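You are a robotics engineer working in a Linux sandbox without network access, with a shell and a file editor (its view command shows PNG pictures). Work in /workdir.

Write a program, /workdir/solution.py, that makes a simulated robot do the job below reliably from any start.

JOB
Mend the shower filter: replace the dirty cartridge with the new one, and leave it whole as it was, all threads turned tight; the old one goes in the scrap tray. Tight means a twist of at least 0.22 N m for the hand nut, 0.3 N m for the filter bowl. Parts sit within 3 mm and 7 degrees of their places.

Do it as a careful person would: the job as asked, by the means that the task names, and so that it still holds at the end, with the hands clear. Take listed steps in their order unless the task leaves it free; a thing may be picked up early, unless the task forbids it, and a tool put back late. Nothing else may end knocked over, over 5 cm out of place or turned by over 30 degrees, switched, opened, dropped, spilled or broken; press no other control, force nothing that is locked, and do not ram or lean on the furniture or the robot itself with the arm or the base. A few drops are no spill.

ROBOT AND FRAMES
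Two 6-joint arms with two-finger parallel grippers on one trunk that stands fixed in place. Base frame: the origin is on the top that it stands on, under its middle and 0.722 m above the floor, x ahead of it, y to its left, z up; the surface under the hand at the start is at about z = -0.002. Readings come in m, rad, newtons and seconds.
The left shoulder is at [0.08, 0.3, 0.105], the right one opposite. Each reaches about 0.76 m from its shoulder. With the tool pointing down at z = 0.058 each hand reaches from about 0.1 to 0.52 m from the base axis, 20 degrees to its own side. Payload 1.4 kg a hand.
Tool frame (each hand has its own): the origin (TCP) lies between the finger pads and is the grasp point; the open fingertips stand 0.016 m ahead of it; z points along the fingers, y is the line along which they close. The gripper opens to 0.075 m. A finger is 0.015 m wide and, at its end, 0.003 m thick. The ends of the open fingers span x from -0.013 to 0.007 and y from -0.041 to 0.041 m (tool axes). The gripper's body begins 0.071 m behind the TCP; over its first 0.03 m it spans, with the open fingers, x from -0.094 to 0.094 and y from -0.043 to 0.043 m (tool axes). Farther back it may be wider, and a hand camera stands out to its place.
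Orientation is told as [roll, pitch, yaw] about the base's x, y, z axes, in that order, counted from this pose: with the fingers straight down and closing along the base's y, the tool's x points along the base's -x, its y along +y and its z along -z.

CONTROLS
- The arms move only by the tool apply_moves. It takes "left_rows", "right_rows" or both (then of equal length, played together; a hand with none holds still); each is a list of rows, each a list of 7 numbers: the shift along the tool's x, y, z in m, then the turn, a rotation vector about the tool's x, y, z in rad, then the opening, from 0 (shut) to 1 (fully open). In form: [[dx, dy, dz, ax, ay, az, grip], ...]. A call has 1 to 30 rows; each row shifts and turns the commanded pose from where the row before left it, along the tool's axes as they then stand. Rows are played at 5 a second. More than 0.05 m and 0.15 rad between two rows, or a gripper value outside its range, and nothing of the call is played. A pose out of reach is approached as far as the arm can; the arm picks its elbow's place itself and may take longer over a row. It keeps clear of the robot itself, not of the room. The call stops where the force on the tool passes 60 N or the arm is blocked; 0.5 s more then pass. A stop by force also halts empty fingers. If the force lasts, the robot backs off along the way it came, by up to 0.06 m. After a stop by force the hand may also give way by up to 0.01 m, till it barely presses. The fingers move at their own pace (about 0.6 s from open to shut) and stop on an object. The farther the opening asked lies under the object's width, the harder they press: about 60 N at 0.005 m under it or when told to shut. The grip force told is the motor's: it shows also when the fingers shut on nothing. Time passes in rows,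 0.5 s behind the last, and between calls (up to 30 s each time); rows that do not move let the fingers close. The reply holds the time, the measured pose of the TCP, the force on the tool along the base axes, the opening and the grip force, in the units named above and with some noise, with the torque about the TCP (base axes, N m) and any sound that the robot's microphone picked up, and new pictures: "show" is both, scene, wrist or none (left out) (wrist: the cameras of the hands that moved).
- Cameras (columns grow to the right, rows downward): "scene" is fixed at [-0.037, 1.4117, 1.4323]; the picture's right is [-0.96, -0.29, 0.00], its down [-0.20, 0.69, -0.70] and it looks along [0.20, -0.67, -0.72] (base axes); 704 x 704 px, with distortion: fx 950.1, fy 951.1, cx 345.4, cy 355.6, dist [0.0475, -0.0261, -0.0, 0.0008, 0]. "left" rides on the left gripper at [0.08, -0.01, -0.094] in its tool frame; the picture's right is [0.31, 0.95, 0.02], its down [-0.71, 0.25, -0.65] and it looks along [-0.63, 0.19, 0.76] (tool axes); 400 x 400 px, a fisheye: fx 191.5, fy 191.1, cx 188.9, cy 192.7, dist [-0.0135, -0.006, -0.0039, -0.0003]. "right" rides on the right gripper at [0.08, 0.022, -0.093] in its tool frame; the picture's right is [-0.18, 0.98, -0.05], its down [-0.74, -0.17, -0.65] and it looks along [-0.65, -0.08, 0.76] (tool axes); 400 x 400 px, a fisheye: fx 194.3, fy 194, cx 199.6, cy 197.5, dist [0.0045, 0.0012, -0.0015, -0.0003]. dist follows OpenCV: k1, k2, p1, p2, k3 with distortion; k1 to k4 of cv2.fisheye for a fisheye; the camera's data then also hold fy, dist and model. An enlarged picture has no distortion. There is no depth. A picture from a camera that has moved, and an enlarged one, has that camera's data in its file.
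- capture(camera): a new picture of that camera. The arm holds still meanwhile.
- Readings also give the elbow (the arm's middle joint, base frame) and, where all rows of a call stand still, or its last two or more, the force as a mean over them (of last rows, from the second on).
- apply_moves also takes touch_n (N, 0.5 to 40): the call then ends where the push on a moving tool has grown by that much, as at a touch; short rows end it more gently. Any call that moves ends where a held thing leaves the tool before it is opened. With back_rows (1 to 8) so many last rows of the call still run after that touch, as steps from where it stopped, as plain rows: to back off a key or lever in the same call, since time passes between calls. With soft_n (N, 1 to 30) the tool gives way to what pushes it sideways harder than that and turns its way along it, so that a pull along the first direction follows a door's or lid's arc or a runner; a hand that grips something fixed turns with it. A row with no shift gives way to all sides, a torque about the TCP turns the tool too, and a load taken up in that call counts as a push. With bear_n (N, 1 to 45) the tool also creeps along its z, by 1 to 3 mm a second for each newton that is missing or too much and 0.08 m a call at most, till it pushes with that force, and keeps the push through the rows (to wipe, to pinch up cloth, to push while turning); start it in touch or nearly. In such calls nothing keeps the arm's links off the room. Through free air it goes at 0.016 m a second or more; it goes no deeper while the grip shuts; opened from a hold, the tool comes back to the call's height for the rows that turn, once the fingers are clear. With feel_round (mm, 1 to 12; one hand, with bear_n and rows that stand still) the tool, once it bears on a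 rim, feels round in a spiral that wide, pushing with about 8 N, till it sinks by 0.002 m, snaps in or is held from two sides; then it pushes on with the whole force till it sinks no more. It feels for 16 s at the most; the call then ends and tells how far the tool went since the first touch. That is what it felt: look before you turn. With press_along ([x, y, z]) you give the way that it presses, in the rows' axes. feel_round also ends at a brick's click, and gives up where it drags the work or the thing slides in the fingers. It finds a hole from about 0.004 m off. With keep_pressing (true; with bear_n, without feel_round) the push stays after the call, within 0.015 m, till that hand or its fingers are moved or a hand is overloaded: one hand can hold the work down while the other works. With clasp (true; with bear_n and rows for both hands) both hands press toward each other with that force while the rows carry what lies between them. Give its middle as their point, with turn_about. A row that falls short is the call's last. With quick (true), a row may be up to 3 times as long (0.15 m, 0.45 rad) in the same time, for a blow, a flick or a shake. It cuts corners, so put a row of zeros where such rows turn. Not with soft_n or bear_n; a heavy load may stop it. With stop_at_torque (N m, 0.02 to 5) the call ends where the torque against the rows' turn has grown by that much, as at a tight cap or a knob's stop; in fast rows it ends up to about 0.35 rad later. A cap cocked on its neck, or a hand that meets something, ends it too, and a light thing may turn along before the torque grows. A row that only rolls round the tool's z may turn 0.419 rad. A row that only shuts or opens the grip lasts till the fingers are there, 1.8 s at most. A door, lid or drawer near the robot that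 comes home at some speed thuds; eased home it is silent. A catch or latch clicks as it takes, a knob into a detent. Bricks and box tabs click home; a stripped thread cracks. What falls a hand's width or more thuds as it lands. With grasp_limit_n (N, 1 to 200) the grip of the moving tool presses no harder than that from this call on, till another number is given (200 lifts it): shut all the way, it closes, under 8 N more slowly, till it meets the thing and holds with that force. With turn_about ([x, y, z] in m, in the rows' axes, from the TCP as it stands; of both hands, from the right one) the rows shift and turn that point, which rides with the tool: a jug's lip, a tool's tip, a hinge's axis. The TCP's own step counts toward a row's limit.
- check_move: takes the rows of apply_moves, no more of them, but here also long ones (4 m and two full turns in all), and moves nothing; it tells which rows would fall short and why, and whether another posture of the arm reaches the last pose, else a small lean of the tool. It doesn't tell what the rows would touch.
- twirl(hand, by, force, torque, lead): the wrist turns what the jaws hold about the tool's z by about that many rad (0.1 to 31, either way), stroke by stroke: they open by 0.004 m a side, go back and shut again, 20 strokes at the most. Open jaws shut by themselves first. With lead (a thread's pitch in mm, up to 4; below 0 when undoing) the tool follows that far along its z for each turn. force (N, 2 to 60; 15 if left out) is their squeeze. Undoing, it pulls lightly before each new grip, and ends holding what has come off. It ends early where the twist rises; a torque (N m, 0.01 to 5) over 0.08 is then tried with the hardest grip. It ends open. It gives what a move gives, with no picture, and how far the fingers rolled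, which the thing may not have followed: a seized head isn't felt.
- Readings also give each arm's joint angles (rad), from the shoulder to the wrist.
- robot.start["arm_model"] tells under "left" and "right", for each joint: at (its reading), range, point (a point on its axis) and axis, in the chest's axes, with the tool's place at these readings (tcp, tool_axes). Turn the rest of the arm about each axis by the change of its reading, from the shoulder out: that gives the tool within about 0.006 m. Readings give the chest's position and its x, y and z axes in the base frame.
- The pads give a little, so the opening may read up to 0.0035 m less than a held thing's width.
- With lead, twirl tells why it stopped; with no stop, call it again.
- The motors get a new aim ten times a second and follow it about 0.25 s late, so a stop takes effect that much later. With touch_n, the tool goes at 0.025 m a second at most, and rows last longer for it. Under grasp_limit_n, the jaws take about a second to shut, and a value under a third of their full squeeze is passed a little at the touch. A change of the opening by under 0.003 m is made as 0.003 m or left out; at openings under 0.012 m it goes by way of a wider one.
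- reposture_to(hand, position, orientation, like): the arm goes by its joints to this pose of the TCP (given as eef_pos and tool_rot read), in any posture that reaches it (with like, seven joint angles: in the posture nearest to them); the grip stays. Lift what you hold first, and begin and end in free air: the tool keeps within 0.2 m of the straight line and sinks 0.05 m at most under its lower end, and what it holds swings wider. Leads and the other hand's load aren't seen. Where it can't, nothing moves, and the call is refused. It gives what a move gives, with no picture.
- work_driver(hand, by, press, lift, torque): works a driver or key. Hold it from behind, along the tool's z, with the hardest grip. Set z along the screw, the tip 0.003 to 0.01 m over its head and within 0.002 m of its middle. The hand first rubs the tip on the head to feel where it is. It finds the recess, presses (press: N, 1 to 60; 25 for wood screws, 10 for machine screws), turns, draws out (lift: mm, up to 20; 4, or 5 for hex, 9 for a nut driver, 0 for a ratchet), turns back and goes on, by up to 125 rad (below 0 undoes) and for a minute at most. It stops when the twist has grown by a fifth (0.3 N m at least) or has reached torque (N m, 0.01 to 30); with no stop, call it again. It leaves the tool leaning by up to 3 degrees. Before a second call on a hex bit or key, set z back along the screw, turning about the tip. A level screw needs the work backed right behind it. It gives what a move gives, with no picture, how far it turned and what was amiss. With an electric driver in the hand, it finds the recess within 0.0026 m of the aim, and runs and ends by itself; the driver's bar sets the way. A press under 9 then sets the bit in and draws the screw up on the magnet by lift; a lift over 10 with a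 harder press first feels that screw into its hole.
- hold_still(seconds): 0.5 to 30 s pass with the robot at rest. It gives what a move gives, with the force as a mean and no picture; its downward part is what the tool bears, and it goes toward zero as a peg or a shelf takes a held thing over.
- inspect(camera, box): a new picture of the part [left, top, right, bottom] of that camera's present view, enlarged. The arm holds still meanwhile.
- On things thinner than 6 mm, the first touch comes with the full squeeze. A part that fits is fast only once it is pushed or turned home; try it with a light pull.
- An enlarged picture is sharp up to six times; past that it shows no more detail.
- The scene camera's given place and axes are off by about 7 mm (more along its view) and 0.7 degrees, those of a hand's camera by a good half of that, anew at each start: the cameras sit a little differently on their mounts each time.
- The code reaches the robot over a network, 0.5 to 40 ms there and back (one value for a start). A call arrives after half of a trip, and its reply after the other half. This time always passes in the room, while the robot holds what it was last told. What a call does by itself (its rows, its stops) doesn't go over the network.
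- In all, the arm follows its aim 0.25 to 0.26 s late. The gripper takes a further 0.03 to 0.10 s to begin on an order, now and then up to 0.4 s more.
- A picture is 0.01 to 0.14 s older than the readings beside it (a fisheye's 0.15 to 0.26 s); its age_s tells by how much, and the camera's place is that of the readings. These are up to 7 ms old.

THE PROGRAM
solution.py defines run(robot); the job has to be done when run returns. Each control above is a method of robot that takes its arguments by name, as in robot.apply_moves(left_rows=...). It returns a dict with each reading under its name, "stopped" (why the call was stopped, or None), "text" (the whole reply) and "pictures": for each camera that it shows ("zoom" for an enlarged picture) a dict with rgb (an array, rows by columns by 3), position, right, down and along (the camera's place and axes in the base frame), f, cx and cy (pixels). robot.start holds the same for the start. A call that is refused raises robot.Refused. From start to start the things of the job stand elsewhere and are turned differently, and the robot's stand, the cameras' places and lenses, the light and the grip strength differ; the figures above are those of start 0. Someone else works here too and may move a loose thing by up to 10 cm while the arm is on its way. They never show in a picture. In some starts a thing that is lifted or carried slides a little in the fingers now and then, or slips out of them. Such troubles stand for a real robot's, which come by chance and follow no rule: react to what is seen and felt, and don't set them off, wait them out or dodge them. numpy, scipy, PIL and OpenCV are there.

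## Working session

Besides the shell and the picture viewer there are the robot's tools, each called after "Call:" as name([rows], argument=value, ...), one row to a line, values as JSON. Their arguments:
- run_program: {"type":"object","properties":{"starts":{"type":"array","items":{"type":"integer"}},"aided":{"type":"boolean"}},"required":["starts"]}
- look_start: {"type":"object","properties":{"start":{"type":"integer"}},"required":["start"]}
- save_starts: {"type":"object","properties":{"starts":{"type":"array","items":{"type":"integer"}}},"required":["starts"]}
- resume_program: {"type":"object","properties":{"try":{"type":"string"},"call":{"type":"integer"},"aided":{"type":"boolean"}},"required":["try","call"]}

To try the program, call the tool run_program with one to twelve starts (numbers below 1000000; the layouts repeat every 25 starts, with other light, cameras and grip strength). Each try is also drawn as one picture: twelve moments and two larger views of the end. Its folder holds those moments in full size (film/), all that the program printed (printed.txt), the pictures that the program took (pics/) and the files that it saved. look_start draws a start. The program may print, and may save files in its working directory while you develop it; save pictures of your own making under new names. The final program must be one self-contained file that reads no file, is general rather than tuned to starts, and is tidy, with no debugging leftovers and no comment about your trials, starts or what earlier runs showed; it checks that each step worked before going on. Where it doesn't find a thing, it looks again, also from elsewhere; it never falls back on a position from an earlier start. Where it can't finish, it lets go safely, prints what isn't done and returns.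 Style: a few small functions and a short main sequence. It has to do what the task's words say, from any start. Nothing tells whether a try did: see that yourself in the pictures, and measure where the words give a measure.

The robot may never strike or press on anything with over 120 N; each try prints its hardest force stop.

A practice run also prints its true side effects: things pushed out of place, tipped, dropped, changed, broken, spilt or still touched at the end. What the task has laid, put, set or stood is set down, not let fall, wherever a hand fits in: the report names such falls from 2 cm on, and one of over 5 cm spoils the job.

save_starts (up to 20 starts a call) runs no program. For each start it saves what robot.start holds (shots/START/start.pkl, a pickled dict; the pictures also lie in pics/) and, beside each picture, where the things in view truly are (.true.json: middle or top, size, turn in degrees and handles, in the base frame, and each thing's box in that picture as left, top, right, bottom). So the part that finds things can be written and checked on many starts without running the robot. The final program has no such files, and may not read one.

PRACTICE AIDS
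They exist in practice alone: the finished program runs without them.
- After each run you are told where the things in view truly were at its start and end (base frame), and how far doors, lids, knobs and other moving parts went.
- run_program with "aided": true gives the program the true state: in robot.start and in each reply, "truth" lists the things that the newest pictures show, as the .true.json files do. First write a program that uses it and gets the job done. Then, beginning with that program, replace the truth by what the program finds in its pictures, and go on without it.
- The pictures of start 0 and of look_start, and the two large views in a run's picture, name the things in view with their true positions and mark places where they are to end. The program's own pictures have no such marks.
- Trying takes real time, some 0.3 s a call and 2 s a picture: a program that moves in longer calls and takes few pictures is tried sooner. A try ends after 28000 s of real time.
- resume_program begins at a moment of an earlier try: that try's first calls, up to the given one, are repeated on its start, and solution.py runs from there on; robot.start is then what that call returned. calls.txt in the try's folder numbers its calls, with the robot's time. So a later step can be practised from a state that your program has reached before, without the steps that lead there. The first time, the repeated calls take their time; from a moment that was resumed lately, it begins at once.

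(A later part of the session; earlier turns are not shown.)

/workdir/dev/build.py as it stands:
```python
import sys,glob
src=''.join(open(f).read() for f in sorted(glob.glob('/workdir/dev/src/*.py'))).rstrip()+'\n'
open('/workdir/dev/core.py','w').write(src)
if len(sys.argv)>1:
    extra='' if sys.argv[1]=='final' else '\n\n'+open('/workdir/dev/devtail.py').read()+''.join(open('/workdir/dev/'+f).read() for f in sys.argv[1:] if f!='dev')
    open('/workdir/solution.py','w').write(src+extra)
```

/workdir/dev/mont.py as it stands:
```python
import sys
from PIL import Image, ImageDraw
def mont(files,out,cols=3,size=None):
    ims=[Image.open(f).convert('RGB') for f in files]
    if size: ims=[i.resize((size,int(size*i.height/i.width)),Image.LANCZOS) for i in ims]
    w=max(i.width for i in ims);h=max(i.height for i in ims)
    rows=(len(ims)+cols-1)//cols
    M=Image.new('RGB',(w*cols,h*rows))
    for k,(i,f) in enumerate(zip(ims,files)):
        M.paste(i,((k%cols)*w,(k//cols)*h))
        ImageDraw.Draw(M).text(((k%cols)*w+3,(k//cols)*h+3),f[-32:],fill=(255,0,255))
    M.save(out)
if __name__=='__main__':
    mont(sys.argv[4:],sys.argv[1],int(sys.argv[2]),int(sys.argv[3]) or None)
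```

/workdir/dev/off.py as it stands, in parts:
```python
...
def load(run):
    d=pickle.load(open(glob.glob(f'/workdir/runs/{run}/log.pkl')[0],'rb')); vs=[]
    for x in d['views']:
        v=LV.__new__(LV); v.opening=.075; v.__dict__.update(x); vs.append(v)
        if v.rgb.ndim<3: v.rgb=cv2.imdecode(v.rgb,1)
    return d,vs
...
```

```bash
cd /workdir/dev; python3 build.py final; cp ../solution.py final_v1.py; tail -22 ../solution.py; ls ../runs | tail -4
```

```text
            print(f"Trying again, as {trouble}.")
            recover(bench)
    raise Failed(f"the {part.name} could not be put where it belongs")


def run(robot):
    bench = Bench(robot)
    steps = [(seat, bench.filter),
             *[(put_aside, part) for part in (bench.bowl, bench.nut, bench.block, bench.spacer)],
             (scrap, bench.dirty),
             *[(install, part) for part in (bench.new, bench.spacer, bench.block, bench.nut, bench.bowl)]]
    try:
        look_over(bench)
        while steps:
            persist(bench, *steps[0])
            del steps[0]
        print("The filter is mended and the dirty cartridge is in the scrap tray.")
    except Failed as trouble:
        undone = ", ".join(f"{step.__name__.replace('_', ' ')} the {part.name}" for step, part in steps)
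        print(f"The filter is not mended: {trouble}. Still to do: {undone}.")
    with contextlib.suppress(Failed):
        make_way(bench)
029_start133
029_start136
029_start142
029_start148
```

Call:
run_program(starts=[200,204,205,207,209,210,212,213,214,219,220,222])

```text
start 200: the program ran to its end; ended at 1423 s after 803 calls; force stops 0; side effects: none; picture: runs/031_start200/film.png
truly, at the start (base frame, m): new cartridge middle [0.198, -0.251, 0.015], turned 42.0 degrees; spacer disc middle [0.322, 0.226, 0.08], turned -100.0 degrees; carbon block middle [0.322, 0.226, 0.099], turned -101.0 degrees; hand nut middle [0.323, 0.226, 0.119], turned -100.0 degrees; filter bowl middle [0.323, 0.226, 0.098], turned 84.0 degrees; dirty cartridge middle [0.322, 0.225, 0.058], turned -100.0 degrees; scrap tray top [0.336, 0.017, 0.013], turned 38.0 degrees; filter head middle [0.323, 0.226, 0.066], turned -100.0 degrees; folded yellow t-shirt middle [0.521, -0.239, 0.034], turned 81.0 degrees; blue dish middle [0.43, -0.41, 0.006], turned 72.0 degrees; folded red t-shirt middle [0.512, -0.23, 0.013], turned 78.0 degrees; linen tray middle [0.515, -0.235, 0.004], turned 79.0 degrees; cedar block middle [0.527, 0.19, 0.009], turned 69.0 degrees; service board middle [0.308, 0.154, 0.007], turned -101.0 degrees; filter leaflet middle [0.617, 0.476, 0.13], turned -105.0 degrees; scrap tray middle [0.336, 0.017, 0.019], turned 38.0 degrees
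truly, at the end (base frame, m): new cartridge middle [0.242, 0.101, 0.027], turned 180.0 degrees; spacer disc middle [0.289, 0.444, 0.013], turned -51.0 degrees; carbon block middle [0.408, 0.325, 0.024], turned -149.0 degrees; hand nut middle [0.287, 0.362, 0.014], turned 12.0 degrees; filter bowl middle [0.426, 0.473, 0.065], turned 110.0 degrees; dirty cartridge middle [0.332, 0.022, 0.03], turned -131.0 degrees; scrap tray top [0.336, 0.018, 0.013], turned 38.0 degrees; filter head middle [0.321, 0.228, 0.066], turned -100.0 degrees; service board middle [0.308, 0.154, 0.007], turned -101.0 degrees; scrap tray middle [0.336, 0.018, 0.019], turned 38.0 degrees; cedar block middle [0.527, 0.19, 0.009], turned 69.0 degrees; teal t-shirt middle [0.542, 0.022, 0.03], its own corners (two of the hem, then the upper outer ends) [[0.62, 0.016, -0.001], [0.558, 0.011, -0.001], [0.536, 0.115, -0.001], [0.593, -0.059, -0.001]], the middle of its top edge [0.471, 0.072, 0.004], 20% lying open; folded yellow t-shirt middle [0.521, -0.239, 0.034], turned 81.0 degrees; folded red t-shirt middle [0.512, -0.23, 0.013], turned 78.0 degrees; linen tray middle [0.515, -0.235, 0.004], turned 79.0 degrees; filter leaflet middle [0.617, 0.476, 0.13], turned -105.0 degrees
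Trying again, as the fingers missed the new cartridge.
Trying again, as the fingers missed the new cartridge.
Trying again, as the fingers missed the new cartridge.
Trying again, as the fingers missed the new cartridge.
The filter is not mended: the new cartridge could not be put where it belongs. Still to do: install the new cartridge, install the spacer disc, install the carbon block, install the hand nut, install the filter bowl.

start 204: the program ran to its end; ended at 2268 s after 1239 calls; force stops 0; side effects: none; picture: runs/031_start204/film.png
truly, at the start (base frame, m): new cartridge middle [0.18, -0.208, 0.017], turned 120.0 degrees; spacer disc middle [0.338, 0.244, 0.075], turned -101.0 degrees; carbon block middle [0.338, 0.244, 0.094], turned -101.0 degrees; hand nut middle [0.337, 0.244, 0.117], turned 180.0 degrees; filter bowl middle [0.337, 0.244, 0.092], turned -101.0 degrees; dirty cartridge middle [0.338, 0.244, 0.053], turned -101.0 degrees; scrap tray top [0.374, 0.106, 0.007], turned -99.0 degrees; filter head middle [0.337, 0.244, 0.061], turned -101.0 degrees; folded yellow t-shirt middle [0.526, -0.233, 0.029], turned 80.0 degrees; blue dish middle [0.459, -0.412, 0.002], turned 78.0 degrees; folded red t-shirt middle [0.517, -0.224, 0.007], turned 77.0 degrees; linen tray middle [0.52, -0.228, -0.001], turned 79.0 degrees; service board middle [0.321, 0.17, 0.001], turned -101.0 degrees; scrap tray middle [0.374, 0.106, 0.014], turned -99.0 degrees; cedar block middle [0.588, 0.202, 0.003], turned 113.0 degrees; filter leaflet middle [0.622, 0.483, 0.125], turned -101.0 degrees
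truly, at the end (base frame, m): new cartridge middle [0.336, 0.244, 0.053], turned -88.0 degrees; spacer disc middle [0.335, 0.244, 0.075], turned -169.0 degrees; carbon block middle [0.336, 0.244, 0.094], turned -132.0 degrees; filter bowl middle [0.336, 0.244, 0.092], turned -23.0 degrees; dirty cartridge middle [0.374, 0.107, 0.025], turned -76.0 degrees; scrap tray top [0.374, 0.107, 0.007], turned -99.0 degrees; filter head middle [0.336, 0.244, 0.061], turned -103.0 degrees; blue dish middle [0.459, -0.412, 0.002], turned 78.0 degrees; service board middle [0.321, 0.171, 0.001], turned -101.0 degrees
truly, parts that move: brown carton left bottom flap turns from 90 (shut) to 0 (open) degrees: 0 at the start, 0 to 0 on the way, 0 at the end; brown carton front bottom flap turns from 90 (shut) to 0 (open) degrees: 0 at the start, 0 to 0 on the way, 0 at the end; brown carton back bottom flap turns from 90 (shut) to 0 (open) degrees: 0 at the start, 0 to 0 on the way, 0 at the end
The filter is mended and the dirty cartridge is in the scrap tray.

start 205: the program ran to its end; ended at 2291 s after 1271 calls; force stops 0; side effects: none; picture: runs/031_start205/film.png
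truly, at the start (base frame, m): new cartridge middle [0.143, -0.114, 0.019], turned 77.0 degrees; spacer disc middle [0.36, 0.169, 0.085], turned -101.0 degrees; carbon block middle [0.36, 0.169, 0.105], turned -101.0 degrees; hand nut middle [0.36, 0.169, 0.128], turned 52.0 degrees; filter bowl middle [0.36, 0.169, 0.105], turned -105.0 degrees; dirty cartridge middle [0.36, 0.169, 0.062], turned -101.0 degrees; scrap tray top [0.4, -0.001, 0.015], turned -98.0 degrees; filter head middle [0.36, 0.169, 0.07], turned -101.0 degrees; folded yellow t-shirt middle [0.551, -0.31, 0.035], turned 80.0 degrees; folded red t-shirt middle [0.542, -0.301, 0.014], turned 77.0 degrees; linen tray middle [0.545, -0.306, 0.005], turned 79.0 degrees; cedar block middle [0.544, 0.158, 0.022], turned 82.0 degrees; blue dish middle [0.482, -0.471, 0.008], turned 79.0 degrees; service board middle [0.345, 0.093, 0.008], turned -101.0 degrees; filter leaflet middle [0.666, 0.398, 0.131], turned -102.0 degrees; scrap tray middle [0.4, -0.001, 0.022], turned -98.0 degrees
truly, at the end (base frame, m): new cartridge middle [0.36, 0.169, 0.062], turned -36.0 degrees; spacer disc middle [0.36, 0.169, 0.085], turned -96.0 degrees; carbon block middle [0.36, 0.169, 0.105], turned -113.0 degrees; filter bowl middle [0.36, 0.169, 0.103], turned -68.0 degrees; dirty cartridge middle [0.403, -0.005, 0.033], turned -114.0 degrees; scrap tray top [0.4, -0.001, 0.015], turned -98.0 degrees; blue dish middle [0.482, -0.471, 0.008], turned 79.0 degrees; filter head middle [0.36, 0.169, 0.07], turned -102.0 degrees
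The filter is mended and the dirty cartridge is in the scrap tray.

start 207: the program did not end by itself; ended at 107 s after 81 calls; force stops 0; side effects: none; picture: runs/031_start207/film.png
truly, at the start (base frame, m): new cartridge middle [0.208, -0.228, 0.024], turned -79.0 degrees; spacer disc middle [0.333, 0.208, 0.078], turned -104.0 degrees; carbon block middle [0.333, 0.208, 0.097], turned -104.0 degrees; hand nut middle [0.333, 0.208, 0.119], turned -38.0 degrees; filter bowl middle [0.333, 0.208, 0.096], turned 167.0 degrees; dirty cartridge middle [0.333, 0.208, 0.056], turned -104.0 degrees; scrap tray top [0.33, 0.073, 0.01], turned 75.0 degrees; folded yellow t-shirt middle [0.505, -0.276, 0.036], turned 78.0 degrees; filter head middle [0.333, 0.208, 0.063], turned -104.0 degrees; folded red t-shirt middle [0.495, -0.266, 0.013], turned 75.0 degrees; linen tray middle [0.498, -0.271, 0.0], turned 76.0 degrees; blue dish middle [0.407, -0.427, 0.004], turned 77.0 degrees; service board middle [0.316, 0.135, 0.003], turned -104.0 degrees; scrap tray middle [0.33, 0.073, 0.017], turned 75.0 degrees; cedar block middle [0.562, 0.135, 0.005], turned 131.0 degrees; filter leaflet middle [0.625, 0.433, 0.127], turned -105.0 degrees
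truly, at the end (base frame, m): new cartridge middle [0.208, -0.228, 0.024], turned -79.0 degrees; spacer disc middle [0.333, 0.208, 0.078], turned -104.0 degrees; carbon block middle [0.333, 0.208, 0.097], turned -104.0 degrees; hand nut middle [0.333, 0.208, 0.119], turned -38.0 degrees; filter bowl middle [0.333, 0.208, 0.096], turned 167.0 degrees; dirty cartridge middle [0.333, 0.208, 0.056], turned -104.0 degrees; scrap tray top [0.33, 0.073, 0.01], turned 75.0 degrees; filter head middle [0.333, 0.208, 0.063], turned -104.0 degrees; service board middle [0.316, 0.135, 0.003], turned -104.0 degrees; scrap tray middle [0.33, 0.073, 0.017], turned 75.0 degrees; blue dish middle [0.407, -0.427, 0.004], turned 77.0 degrees; cedar block middle [0.562, 0.135, 0.005], turned 131.0 degrees; teal t-shirt middle [0.538, -0.016, 0.027], its own corners (two of the hem, then the upper outer ends) [[0.616, -0.025, -0.004], [0.554, -0.028, -0.004], [0.537, 0.078, -0.004], [0.585, -0.099, -0.004]], the middle of its top edge [0.47, 0.037, 0.001], 20% lying open; filter leaflet middle [0.625, 0.433, 0.127], turned -105.0 degrees; folded yellow t-shirt middle [0.505, -0.276, 0.036], turned 78.0 degrees

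start 209: the program ran to its end; ended at 2711 s after 1471 calls; force stops 0; side effects: none; picture: runs/031_start209/film.png
truly, at the start (base frame, m): new cartridge middle [0.232, -0.201, 0.024], turned -73.0 degrees; spacer disc middle [0.348, 0.224, 0.084], turned -92.0 degrees; carbon block middle [0.345, 0.225, 0.103], turned -83.0 degrees; filter bowl middle [0.346, 0.225, 0.102], turned 73.0 degrees; dirty cartridge middle [0.352, 0.224, 0.062], turned -97.0 degrees; scrap tray top [0.371, 0.069, 0.01], turned -4.0 degrees; filter head middle [0.351, 0.224, 0.069], turned -94.0 degrees; blue dish middle [0.437, -0.388, 0.004], turned 88.0 degrees; folded yellow t-shirt middle [0.539, -0.231, 0.031], turned 83.0 degrees; cedar block middle [0.515, 0.235, 0.006], turned 102.0 degrees; folded red t-shirt middle [0.529, -0.222, 0.01], turned 81.0 degrees; linen tray middle [0.532, -0.227, 0.001], turned 82.0 degrees; service board middle [0.315, 0.153, 0.004], turned -98.0 degrees; scrap tray middle [0.371, 0.069, 0.017], turned -4.0 degrees; filter leaflet middle [0.613, 0.482, 0.128], turned -96.0 degrees; teal t-shirt middle [0.548, 0.03, 0.027], its own corners (two of the hem, then the upper outer ends) [[0.626, 0.029, -0.003], [0.564, 0.02, -0.004], [0.537, 0.124, -0.004], [0.602, -0.048, -0.004]], the middle of its top edge [0.474, 0.077, 0.001], 20% lying open
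truly, at the end (base frame, m): new cartridge middle [0.324, 0.227, 0.056], turned -56.0 degrees; spacer disc middle [0.324, 0.228, 0.079], turned -98.0 degrees; carbon block middle [0.324, 0.227, 0.098], turned -1.0 degrees; filter bowl middle [0.325, 0.228, 0.096], turned 113.0 degrees; dirty cartridge middle [0.37, 0.069, 0.028], turned -124.0 degrees; scrap tray top [0.371, 0.069, 0.01], turned -4.0 degrees; blue dish middle [0.437, -0.388, 0.004], turned 88.0 degrees; filter head middle [0.325, 0.228, 0.064], turned -99.0 degrees; service board middle [0.314, 0.153, 0.004], turned -98.0 degrees
Trying again, as the left arm was stopped in row 9 (left hand): the held thing left the tool; the commanded pose is now the measured one.
The filter is mended and the dirty cartridge is in the scrap tray.

start 210: the program ran to its end; ended at 2454 s after 1263 calls; force stops 0; side effects: none; picture: runs/031_start210/film.png
truly, at the start (base frame, m): new cartridge middle [0.385, -0.506, 0.026], turned -147.0 degrees; spacer disc middle [0.282, -0.11, 0.08], turned -76.0 degrees; carbon block middle [0.282, -0.11, 0.1], turned -76.0 degrees; filter bowl middle [0.282, -0.11, 0.098], turned -76.0 degrees; dirty cartridge middle [0.282, -0.11, 0.058], turned -76.0 degrees; scrap tray top [0.363, -0.35, 0.012], turned 79.0 degrees; scrap tray middle [0.363, -0.35, 0.02], turned 79.0 degrees; filter leaflet middle [0.458, 0.229, 0.129], turned -74.0 degrees; service board middle [0.3, -0.184, 0.006], turned -76.0 degrees; teal t-shirt middle [0.568, -0.215, 0.029], its own corners (two of the hem, then the upper outer ends) [[0.641, -0.187, -0.002], [0.587, -0.218, -0.002], [0.524, -0.132, -0.002], [0.648, -0.267, -0.002]], the middle of its top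 edge [0.482, -0.199, 0.003], 20% lying open; filter head middle [0.282, -0.11, 0.066], turned -76.0 degrees; cedar block middle [0.475, -0.068, 0.008], turned 96.0 degrees; folded yellow t-shirt middle [0.634, -0.474, 0.048], turned 116.0 degrees; folded red t-shirt middle [0.649, -0.462, 0.023], turned 109.0 degrees; linen tray middle [0.65, -0.459, 0.003], turned 104.0 degrees
truly, at the end (base frame, m): new cartridge middle [0.281, -0.11, 0.058], turned -76.0 degrees; spacer disc middle [0.281, -0.11, 0.08], turned -137.0 degrees; carbon block middle [0.281, -0.11, 0.1], turned -114.0 degrees; filter bowl middle [0.282, -0.11, 0.098], turned 14.0 degrees; dirty cartridge middle [0.361, -0.351, 0.03], turned -124.0 degrees; scrap tray top [0.363, -0.35, 0.012], turned 79.0 degrees; scrap tray middle [0.363, -0.35, 0.02], turned 79.0 degrees; service board middle [0.3, -0.184, 0.006], turned -76.0 degrees; filter leaflet middle [0.458, 0.229, 0.129], turned -74.0 degrees; filter head middle [0.282, -0.11, 0.066], turned -77.0 degrees
The filter is mended and the dirty cartridge is in the scrap tray.

start 212: the program ran to its end; ended at 2466 s after 1357 calls; force stops 0; side effects: none; picture: runs/031_start212/film.png
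truly, at the start (base frame, m): new cartridge middle [0.304, -0.242, 0.024], turned 19.0 degrees; spacer disc middle [0.338, 0.207, 0.081], turned -97.0 degrees; carbon block middle [0.338, 0.207, 0.101], turned -97.0 degrees; hand nut middle [0.338, 0.207, 0.123], turned 57.0 degrees; filter bowl middle [0.338, 0.207, 0.099], turned -97.0 degrees; dirty cartridge middle [0.338, 0.207, 0.057], turned -97.0 degrees; scrap tray top [0.386, 0.019, 0.009], turned 83.0 degrees; filter head middle [0.338, 0.207, 0.065], turned -97.0 degrees; folded yellow t-shirt middle [0.563, -0.258, 0.029], turned 84.0 degrees; folded red t-shirt middle [0.553, -0.25, 0.008], turned 82.0 degrees; linen tray middle [0.557, -0.255, -0.001], turned 83.0 degrees; service board middle [0.328, 0.128, 0.002], turned -97.0 degrees; blue dish middle [0.517, -0.436, 0.002], turned 91.0 degrees; filter leaflet middle [0.619, 0.464, 0.126], turned -97.0 degrees; cedar block middle [0.639, 0.194, 0.011], turned -58.0 degrees; scrap tray middle [0.386, 0.019, 0.017], turned 83.0 degrees
truly, at the end (base frame, m): new cartridge middle [0.337, 0.206, 0.057], turned 84.0 degrees; spacer disc middle [0.337, 0.206, 0.081], turned -95.0 degrees; carbon block middle [0.337, 0.207, 0.101], turned -90.0 degrees; hand nut middle [0.338, 0.207, 0.123], turned -41.0 degrees; filter bowl middle [0.338, 0.207, 0.099], turned -14.0 degrees; dirty cartridge middle [0.384, 0.019, 0.028], turned -119.0 degrees; scrap tray top [0.385, 0.019, 0.009], turned 83.0 degrees; filter head middle [0.338, 0.207, 0.065], turned -98.0 degrees; blue dish middle [0.517, -0.436, 0.002], turned 91.0 degrees; service board middle [0.328, 0.128, 0.002], turned -97.0 degrees
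The filter is mended and the dirty cartridge is in the scrap tray.

start 213: the program ran to its end; ended at 2133 s after 1134 calls; force stops 0; side effects: none; picture: runs/031_start213/film.png
truly, at the start (base frame, m): new cartridge middle [0.299, -0.003, 0.025], turned -15.0 degrees; spacer disc middle [0.363, 0.274, 0.081], turned -100.0 degrees; carbon block middle [0.363, 0.274, 0.1], turned -100.0 degrees; hand nut middle [0.363, 0.274, 0.124], turned -43.0 degrees; filter bowl middle [0.363, 0.274, 0.099], turned -10.0 degrees; dirty cartridge middle [0.363, 0.274, 0.058], turned -100.0 degrees; scrap tray top [0.391, 0.125, 0.011], turned -83.0 degrees; blue dish middle [0.492, -0.365, 0.004], turned 80.0 degrees; folded red t-shirt middle [0.549, -0.19, 0.016], turned 79.0 degrees; folded yellow t-shirt middle [0.571, -0.194, 0.04], turned 83.0 degrees; linen tray middle [0.554, -0.198, 0.001], turned 80.0 degrees; filter head middle [0.363, 0.274, 0.066], turned -100.0 degrees; teal t-shirt middle [0.58, 0.059, 0.027], its own corners (two of the hem, then the upper outer ends) [[0.658, 0.054, -0.004], [0.596, 0.048, -0.004], [0.574, 0.152, -0.004], [0.631, -0.022, -0.004]], the middle of its top edge [0.509, 0.108, 0.001], 20% lying open; service board middle [0.349, 0.198, 0.004], turned -100.0 degrees; scrap tray middle [0.391, 0.125, 0.017], turned -83.0 degrees
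truly, at the end (base frame, m): new cartridge middle [0.363, 0.274, 0.058], turned 31.0 degrees; spacer disc middle [0.363, 0.273, 0.081], turned -24.0 degrees; carbon block middle [0.363, 0.274, 0.1], turned -130.0 degrees; filter bowl middle [0.363, 0.274, 0.098], turned -131.0 degrees; dirty cartridge middle [0.392, 0.125, 0.029], turned -105.0 degrees; scrap tray top [0.391, 0.125, 0.011], turned -83.0 degrees; filter head middle [0.363, 0.274, 0.066], turned -101.0 degrees; service board middle [0.349, 0.198, 0.004], turned -100.0 degrees; blue dish middle [0.492, -0.365, 0.004], turned 80.0 degrees
The filter is mended and the dirty cartridge is in the scrap tray.

start 214: the simulator could not run this start; take another

start 219: the program ran to its end; ended at 2400 s after 1267 calls; force stops 0; side effects: none; picture: runs/031_start219/film.png
truly, at the start (base frame, m): new cartridge middle [0.238, -0.158, 0.03], turned 60.0 degrees; spacer disc middle [0.274, 0.209, 0.086], turned -91.0 degrees; carbon block middle [0.273, 0.209, 0.106], turned -91.0 degrees; hand nut middle [0.273, 0.208, 0.13], turned 3.0 degrees; filter bowl middle [0.273, 0.208, 0.105], turned 94.0 degrees; dirty cartridge middle [0.274, 0.209, 0.063], turned -91.0 degrees; scrap tray top [0.312, 0.061, 0.015], turned 103.0 degrees; filter head middle [0.273, 0.208, 0.071], turned -91.0 degrees; folded yellow t-shirt middle [0.547, -0.23, 0.035], turned 90.0 degrees; service board middle [0.272, 0.13, 0.008], turned -91.0 degrees; folded red t-shirt middle [0.536, -0.222, 0.014], turned 88.0 degrees; linen tray middle [0.54, -0.226, 0.005], turned 89.0 degrees; scrap tray middle [0.312, 0.061, 0.022], turned 103.0 degrees; cedar block middle [0.558, 0.212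, 0.01], turned 86.0 degrees; blue dish middle [0.561, -0.412, 0.009], turned 90.0 degrees; teal t-shirt middle [0.523, 0.031, 0.031], its own corners (two of the hem, then the upper outer ends) [[0.601, 0.04, 0.001], [0.541, 0.024, 0.001], [0.501, 0.123, 0.0], [0.587, -0.039, 0.0]], the middle of its top edge [0.444, 0.068, 0.005], 20% lying open
truly, at the end (base frame, m): new cartridge middle [0.273, 0.208, 0.063], turned 127.0 degrees; spacer disc middle [0.272, 0.208, 0.086], turned 178.0 degrees; carbon block middle [0.273, 0.209, 0.106], turned -98.0 degrees; filter bowl middle [0.273, 0.209, 0.104], turned -11.0 degrees; dirty cartridge middle [0.31, 0.063, 0.034], turned -65.0 degrees; scrap tray top [0.312, 0.061, 0.015], turned 103.0 degrees; filter head middle [0.273, 0.209, 0.071], turned -92.0 degrees; filter leaflet middle [0.514, 0.493, 0.132], turned -89.0 degrees; service board middle [0.272, 0.13, 0.008], turned -91.0 degrees
The filter is mended and the dirty cartridge is in the scrap tray.

start 220: the program ran to its end; ended at 2279 s after 1225 calls; force stops 0; side effects: none; picture: runs/031_start220/film.png
truly, at the start (base frame, m): new cartridge middle [0.164, -0.152, 0.027], turned -75.0 degrees; spacer disc middle [0.269, 0.212, 0.084], turned -90.0 degrees; carbon block middle [0.269, 0.212, 0.105], turned -90.0 degrees; filter bowl middle [0.27, 0.212, 0.103], turned 60.0 degrees; dirty cartridge middle [0.27, 0.211, 0.061], turned -91.0 degrees; scrap tray top [0.272, 0.073, 0.012], turned 0.0 degrees; filter head middle [0.27, 0.212, 0.069], turned -91.0 degrees; cedar block middle [0.486, 0.189, 0.007], turned 43.0 degrees; folded yellow t-shirt middle [0.543, -0.227, 0.032], turned 90.0 degrees; folded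 red t-shirt middle [0.532, -0.219, 0.011], turned 88.0 degrees; blue dish middle [0.499, -0.407, 0.005], turned 81.0 degrees; linen tray middle [0.536, -0.224, 0.002], turned 89.0 degrees; filter leaflet middle [0.512, 0.498, 0.129], turned -90.0 degrees; service board middle [0.269, 0.132, 0.006], turned -91.0 degrees; scrap tray middle [0.272, 0.073, 0.02], turned 0.0 degrees; teal t-shirt middle [0.519, 0.034, 0.029], its own corners (two of the hem, then the upper outer ends) [[0.597, 0.042, -0.002], [0.537, 0.026, -0.002], [0.498, 0.125, -0.003], [0.583, -0.037, -0.002]], the middle of its top edge [0.441, 0.071, 0.003], 20% lying open
truly, at the end (base frame, m): new cartridge middle [0.27, 0.212, 0.061], turned -13.0 degrees; spacer disc middle [0.27, 0.212, 0.084], turned -92.0 degrees; carbon block middle [0.27, 0.212, 0.105], turned -97.0 degrees; hand nut middle [0.269, 0.212, 0.126], turned -28.0 degrees; filter bowl middle [0.269, 0.212, 0.102], turned -46.0 degrees; dirty cartridge middle [0.269, 0.078, 0.031], turned -46.0 degrees; scrap tray top [0.271, 0.073, 0.012], turned 0.0 degrees; filter head middle [0.269, 0.212, 0.069], turned -92.0 degrees; filter leaflet middle [0.512, 0.498, 0.129], turned -90.0 degrees; blue dish middle [0.499, -0.407, 0.005], turned 81.0 degrees; service board middle [0.268, 0.133, 0.006], turned -91.0 degrees
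The filter is mended and the dirty cartridge is in the scrap tray.

start 222: the program ran to its end; ended at 2383 s after 1239 calls; force stops 0; side effects: none; picture: runs/031_start222/film.png
truly, at the start (base frame, m): 
truly, at the end (base frame, m): new cartridge middle [0.281, 0.182, 0.054], turned -168.0 degrees; spacer disc middle [0.281, 0.182, 0.076], turned -143.0 degrees; carbon block middle [0.281, 0.182, 0.095], turned -56.0 degrees; hand nut middle [0.281, 0.181, 0.116], turned -32.0 degrees; filter bowl middle [0.281, 0.181, 0.093], turned -101.0 degrees; dirty cartridge middle [0.354, 0.051, 0.026], turned -103.0 degrees; scrap tray top [0.355, 0.05, 0.008], turned -175.0 degrees; filter leaflet middle [0.513, 0.465, 0.125], turned -89.0 degrees; filter head middle [0.281, 0.181, 0.061], turned -91.0 degrees; blue dish middle [0.508, -0.425, 0.001], turned 87.0 degrees
The filter is mended and the dirty cartridge is in the scrap tray.
```

```bash
cd /workdir; ls runs/031_start207 runs/031_start200; cat runs/031_start207/printed.txt | tail -20; tail -3 runs/031_start207/calls.txt | cut -c1-200; dmesg 2>/dev/null | grep -iE "oom|killed" | tail -5; cat /sys/fs/cgroup/memory.events 2>/dev/null; free -m; tail -150 runs/031_start200/calls.txt | head -20 | cut -c1-160
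```

```text
runs/031_start200:
calls.txt
film
film.png
pics
printed.txt
solution.py

runs/031_start207:
calls.txt
film
film.png
pics
printed.txt
solution.py
79 104.7 s capture
80 106.8 s apply_moves
81 106.8 s capture
               total        used        free      shared  buff/cache   available
Mem:            3984         303        3752          13         105        3681
Swap:              0           0           0
638 1139.8 s reposture_to
639 1140.2 s inspect
640 1145.4 s apply_moves
641 1146.6 s reposture_to
642 1146.9 s inspect
643 1150.3 s apply_moves
644 1151.3 s reposture_to
645 1151.6 s inspect
646 1156.0 s apply_moves
647 1157.0 s reposture_to
648 1157.4 s inspect
649 1159.5 s apply_moves
650 1160.5 s apply_moves
651 1161.7 s apply_moves
652 1164.7 s apply_moves
653 1166.7 s apply_moves
654 1167.0 s inspect
655 1174.5 s apply_moves
656 1176.2 s apply_moves
657 1177.2 s reposture_to
```

View /workdir/runs/031_start200/film.png

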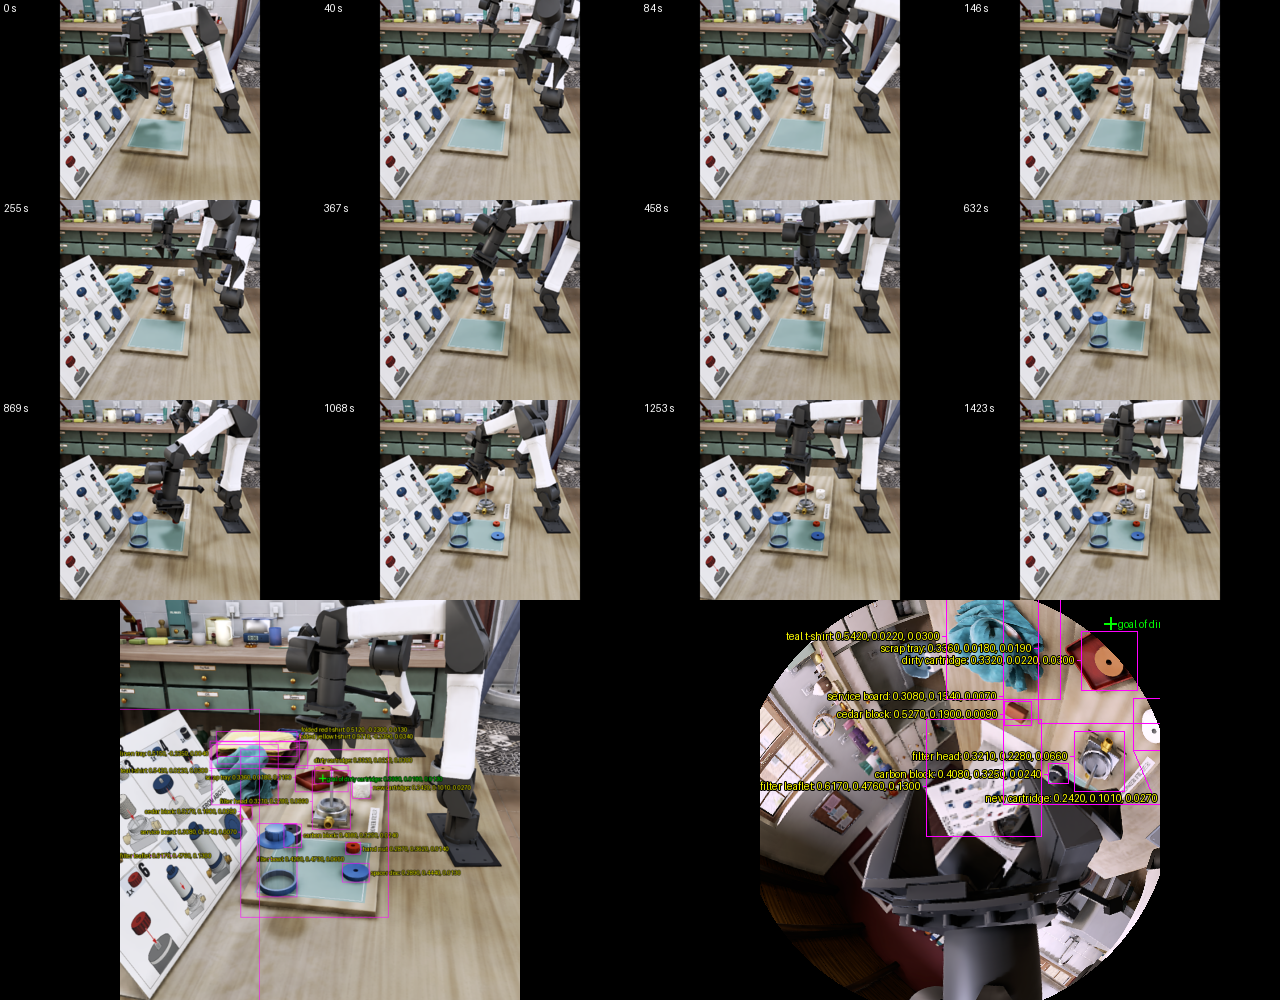

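```bash
cd /workdir; sed -n '600,803p' runs/031_start200/calls.txt | awk '{printf "%s", ($4=="inspect"?" ["$1"]":substr($4,1,1))}'; echo; ls runs/031_start200/pics | tail -8; ls runs/031_start200/pics | wc -l; cat runs/031_start200/pics/$(ls runs/031_start200/pics | grep json | tail -2 | head -1) | tr -d ' \n' | cut -c1-400; echo; ls -la runs/031_start207/printed.txt; ls runs/031_start207/pics | tail -4
```

```text
aaaaaaaaaaaaaaaa [616]arcarcarcaaar [630]ar [633]ar [636]ar [639]ar [642]ar [645]ar [648]aaaaa [654]aar [658]ar [661]aaaaaaaaaaaaaaaaaaaaa [683]aaaa [688]a [690]a [692]ar [695]ar [698]ar [701]a [703]aaaaaaaaa [713]a [715]a [717]ar [720]ar [723]ar [726]a [728]aaaaaaaaa [738]a [740]a [742]ar [745]ar [748]ar [751]a [753]aaaaaaaaa [763]a [765]a [767]ar [770]ar [773]ar [776]a [778]aaaaaaaaa
840_zoom.json
840_zoom.png
843_zoom.json
843_zoom.png
846_zoom.json
846_zoom.png
849_zoom.json
849_zoom.png
376
{"position":[0.2305,0.2271,0.253],"right":[-0.1047,0.9937,-0.0403],"down":[0.7105,0.1031,0.6962],"along":[0.6959,0.0442,-0.7168],"f":1230.7,"cx":213.4,"cy":494.7,"age_s":0.251}

-rw-r--r-- 1 agent agent 0 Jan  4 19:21 runs/031_start207/printed.txt
094_left.json
094_left.png
096_left.json
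096_left.png
```

```bash
cd /workdir/runs/031_start200/pics; ls *zoom.png | tail -34 | head -18 | tr '\n' ' '; python3 /workdir/dev/mont.py /workdir/dev/m1.png 6 220 $(ls *zoom.png | tail -34 | head -18)
```

```text
696_zoom.png 699_zoom.png 705_zoom.png 709_zoom.png 712_zoom.png 735_zoom.png 741_zoom.png 744_zoom.png 747_zoom.png 750_zoom.png 753_zoom.png 757_zoom.png 760_zoom.png 771_zoom.png 774_zoom.png 777_zoom.png 780_zoom.png 783_zoom.png 
```

View /workdir/dev/m1.png

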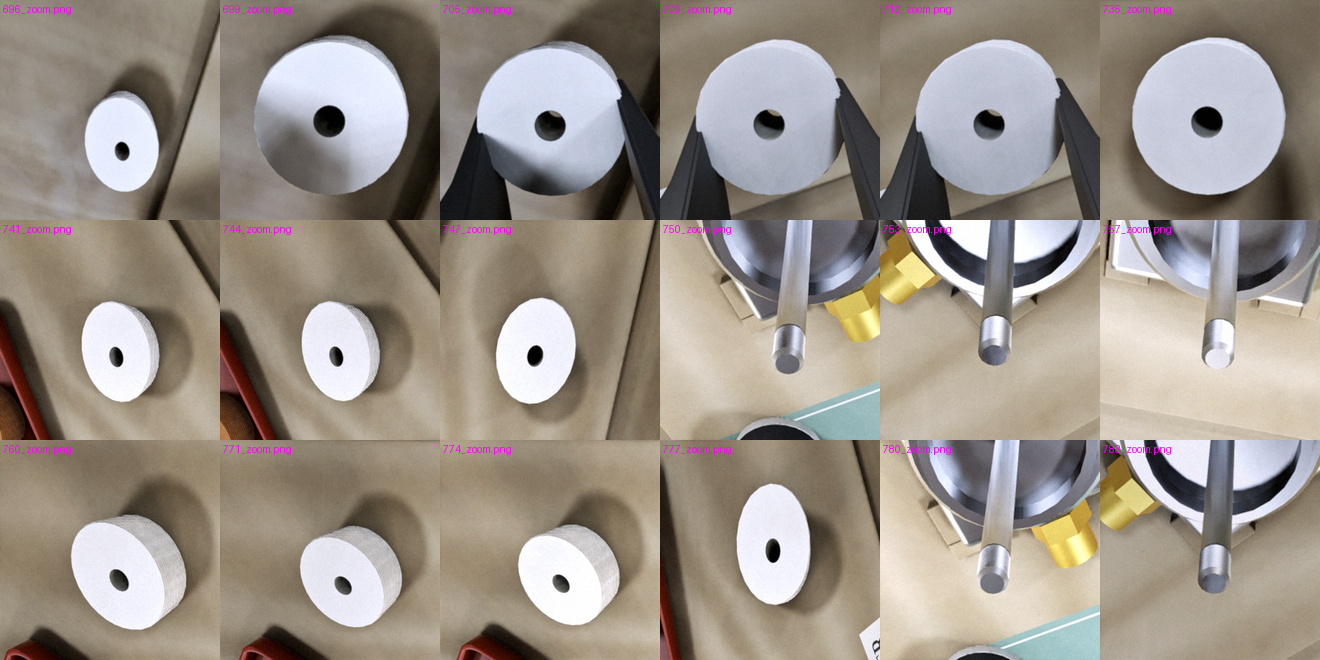

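```bash
cd /workdir/runs/031_start200; ls film; tail -3 calls.txt; cd pics; python3 - <<'E'
import json,glob
for f in sorted(glob.glob('*zoom.json'))[-32:-16]:
    d=json.load(open(f)); print(f[:3],d['position'],d['along'])
E
cd ..; python3 /workdir/dev/mont.py /workdir/dev/m1.png 2 600 $(ls film/* | tail -4 | head -2)
```

```text
00_0s.png
01_40s.png
02_84s.png
03_146s.png
04_255s.png
05_367s.png
06_458s.png
07_632s.png
08_869s.png
09_1068s.png
10_1253s.png
11_1423s.png
785 1420.4 s apply_moves
786 1421.8 s apply_moves
787 1423.1 s apply_moves
705 [0.1523, -0.2386, 0.1807] [0.4265, -0.1136, -0.8973]
709 [0.2252, 0.0644, 0.2382] [-0.1332, 0.5245, -0.841]
712 [0.2246, 0.0649, 0.2376] [-0.1309, 0.519, -0.8447]
735 [0.2323, 0.0765, 0.2027] [-0.1568, 0.427, -0.8905]
741 [0.2079, 0.136, 0.2527] [0.6254, 0.3786, -0.6823]
744 [0.2061, 0.1402, 0.2501] [0.6556, 0.335, -0.6768]
747 [0.2606, 0.0879, 0.2533] [0.1506, 0.6941, -0.7039]
750 [0.2712, 0.1554, 0.2536] [0.38, 0.597, -0.7065]
753 [0.2606, 0.3006, 0.2553] [0.4553, -0.5225, -0.7208]
757 [0.2321, 0.2253, 0.2547] [0.6963, 0.048, -0.7161]
760 [0.2153, 0.2035, 0.2611] [0.6837, -0.0574, -0.7275]
771 [0.2065, 0.2004, 0.2516] [0.6684, -0.0695, -0.7405]
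774 [0.2065, 0.2004, 0.2516] [0.6685, -0.0695, -0.7405]
777 [0.2476, 0.1241, 0.2564] [0.5231, 0.5055, -0.6861]
780 [0.2706, 0.1573, 0.257] [0.3923, 0.5946, -0.7018]
783 [0.2589, 0.3019, 0.2556] [0.4592, -0.521, -0.7195]
```

View /workdir/dev/m1.png

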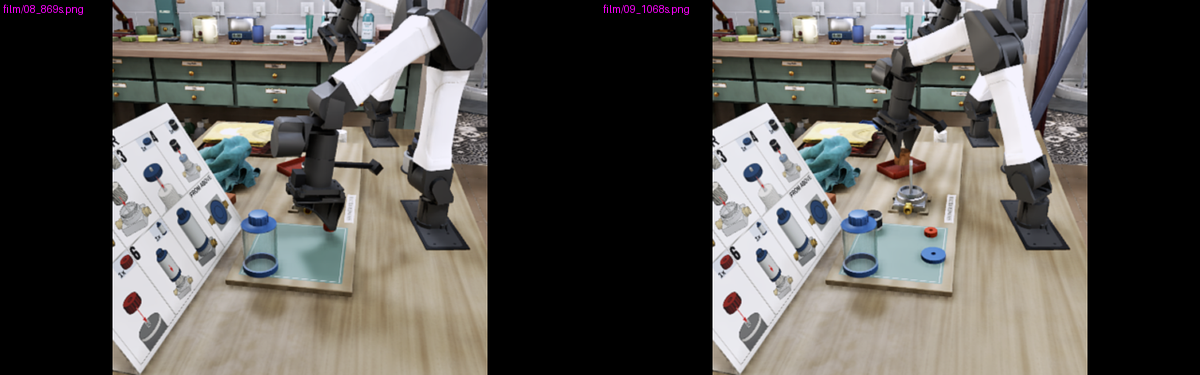

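```bash
cd /workdir/runs/031_start200; python3 - <<'E'
import cv2,numpy as np
ims=[cv2.imread(f'film/{n}.png') for n in('09_1068s','10_1253s','11_1423s')]
h,w=ims[0].shape[:2]; print(h,w)
x=(w-h)//2
cv2.imwrite('/workdir/dev/m1.png',np.hstack([cv2.resize(i[:int(h*.62),x+int(h*.38):x+h],(450,450),interpolation=cv2.INTER_CUBIC) for i in ims]))
E
sed -n '683,704p' calls.txt | tr '\n' ';'
```

```text
400 640
683 1205.2 s inspect;684 1207.6 s apply_moves;685 1211.4 s apply_moves;686 1212.8 s apply_moves;687 1217.2 s apply_moves;688 1218.0 s inspect;689 1219.8 s apply_moves;690 1220.6 s inspect;691 1224.2 s apply_moves;692 1225.0 s inspect;693 1240.9 s apply_moves;694 1242.1 s reposture_to;695 1242.5 s inspect;696 1248.0 s apply_moves;697 1249.0 s reposture_to;698 1249.4 s inspect;699 1253.2 s apply_moves;700 1254.5 s reposture_to;701 1254.9 s inspect;702 1257.5 s apply_moves;703 1258.2 s inspect;704 1260.3 s apply_moves;
```

View /workdir/dev/m1.png

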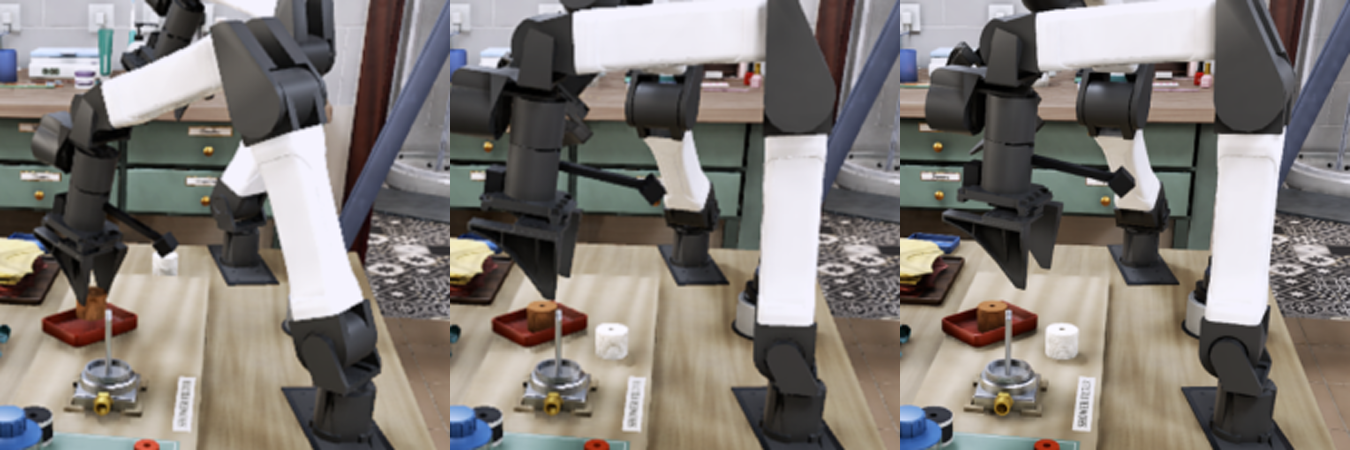

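```bash
cd /workdir; cat > solution.py <<'E'
import pickle
def run(robot):
    s=robot.start
    pickle.dump({k:v for k,v in s.items() if k!='pictures'},open('s.pkl','wb'))
    print(s['stopped']); print(s['text'][:1500])
E
```

```text
(no output)
```

Call:
resume_program(try="031_start200", call=684)

```text
start 200: the program ran to its end; ended at 1208 s after 0 calls; force stops 0; side effects: none; picture: runs/032_start200/film.png
truly, at the start (base frame, m): new cartridge middle [0.198, -0.251, 0.015], turned 42.0 degrees; spacer disc middle [0.322, 0.226, 0.08], turned -100.0 degrees; carbon block middle [0.322, 0.226, 0.099], turned -101.0 degrees; hand nut middle [0.323, 0.226, 0.119], turned -100.0 degrees; filter bowl middle [0.323, 0.226, 0.098], turned 84.0 degrees; dirty cartridge middle [0.322, 0.225, 0.058], turned -100.0 degrees; scrap tray top [0.336, 0.017, 0.013], turned 38.0 degrees; filter head middle [0.323, 0.226, 0.066], turned -100.0 degrees; folded yellow t-shirt middle [0.521, -0.239, 0.034], turned 81.0 degrees; blue dish middle [0.43, -0.41, 0.006], turned 72.0 degrees; folded red t-shirt middle [0.512, -0.23, 0.013], turned 78.0 degrees; linen tray middle [0.515, -0.235, 0.004], turned 79.0 degrees; cedar block middle [0.527, 0.19, 0.009], turned 69.0 degrees; service board middle [0.308, 0.154, 0.007], turned -101.0 degrees; filter leaflet middle [0.617, 0.476, 0.13], turned -105.0 degrees; scrap tray middle [0.336, 0.017, 0.019], turned 38.0 degrees
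truly, at the end (base frame, m): new cartridge middle [0.242, 0.101, 0.027], turned 180.0 degrees; spacer disc middle [0.289, 0.444, 0.013], turned -51.0 degrees; carbon block middle [0.408, 0.325, 0.024], turned -149.0 degrees; hand nut middle [0.287, 0.362, 0.014], turned 12.0 degrees; filter bowl middle [0.426, 0.473, 0.065], turned 110.0 degrees; dirty cartridge middle [0.332, 0.022, 0.03], turned -131.0 degrees; scrap tray top [0.336, 0.018, 0.013], turned 38.0 degrees; service board middle [0.308, 0.154, 0.007], turned -101.0 degrees; scrap tray middle [0.336, 0.018, 0.019], turned 38.0 degrees; filter head middle [0.321, 0.228, 0.066], turned -100.0 degrees; cedar block middle [0.527, 0.19, 0.009], turned 69.0 degrees; teal t-shirt middle [0.542, 0.022, 0.03], its own corners (two of the hem, then the upper outer ends) [[0.62, 0.016, -0.001], [0.558, 0.011, -0.001], [0.536, 0.115, -0.001], [0.593, -0.059, -0.001]], the middle of its top edge [0.471, 0.072, 0.004], 20% lying open
None
time: 1207.6
left_eef_pos: [0.1848, 0.4802, 0.2261]
left_tool_rot: [-0.042, -0.48, 1.126]
left_ft_force: [1.4, 0.8, 1.5]
left_ft_torque: [-0.04, 0.01, 0.03]
left_gripper_width: 0.0748
left_gripper_force: 0.1
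left_joint angles: [-0.97, -0.391, 0.0, 1.749, 1.302, 1.602, 0.138]
left_elbow: [0.0139, 0.2339, 0.349]
right_eef_pos: [0.2114, 0.1185, 0.1818]
right_tool_rot: [-0.431, 0.389, 2.546]
right_ft_force: [0.5, 2.3, 0.5]
right_ft_torque: [-0.01, 0.03, 0.06]
right_gripper_width: 0.075
right_gripper_force: 0.1
right_joint angles: [1.496, 0.524, 0.0, 1.117, 1.278, 2.103, -1.199]
right_elbow: [0.0711, -0.1479, 0.334]
right hand out of reach, approached as far as the arm can: row 4 (row 4: the arm would meet the other arm; short by 0.021 m and 0.052 rad)
right joints allow a turn about the tool's z of: [0.0, -0.698]
chest position: [0.0, -0.0, 0.1049]
chest axes: [[1.0, 0.0, 0.0], [0.0, 1.0, 0.0], [0.0, 0.0, 1.0]]
```

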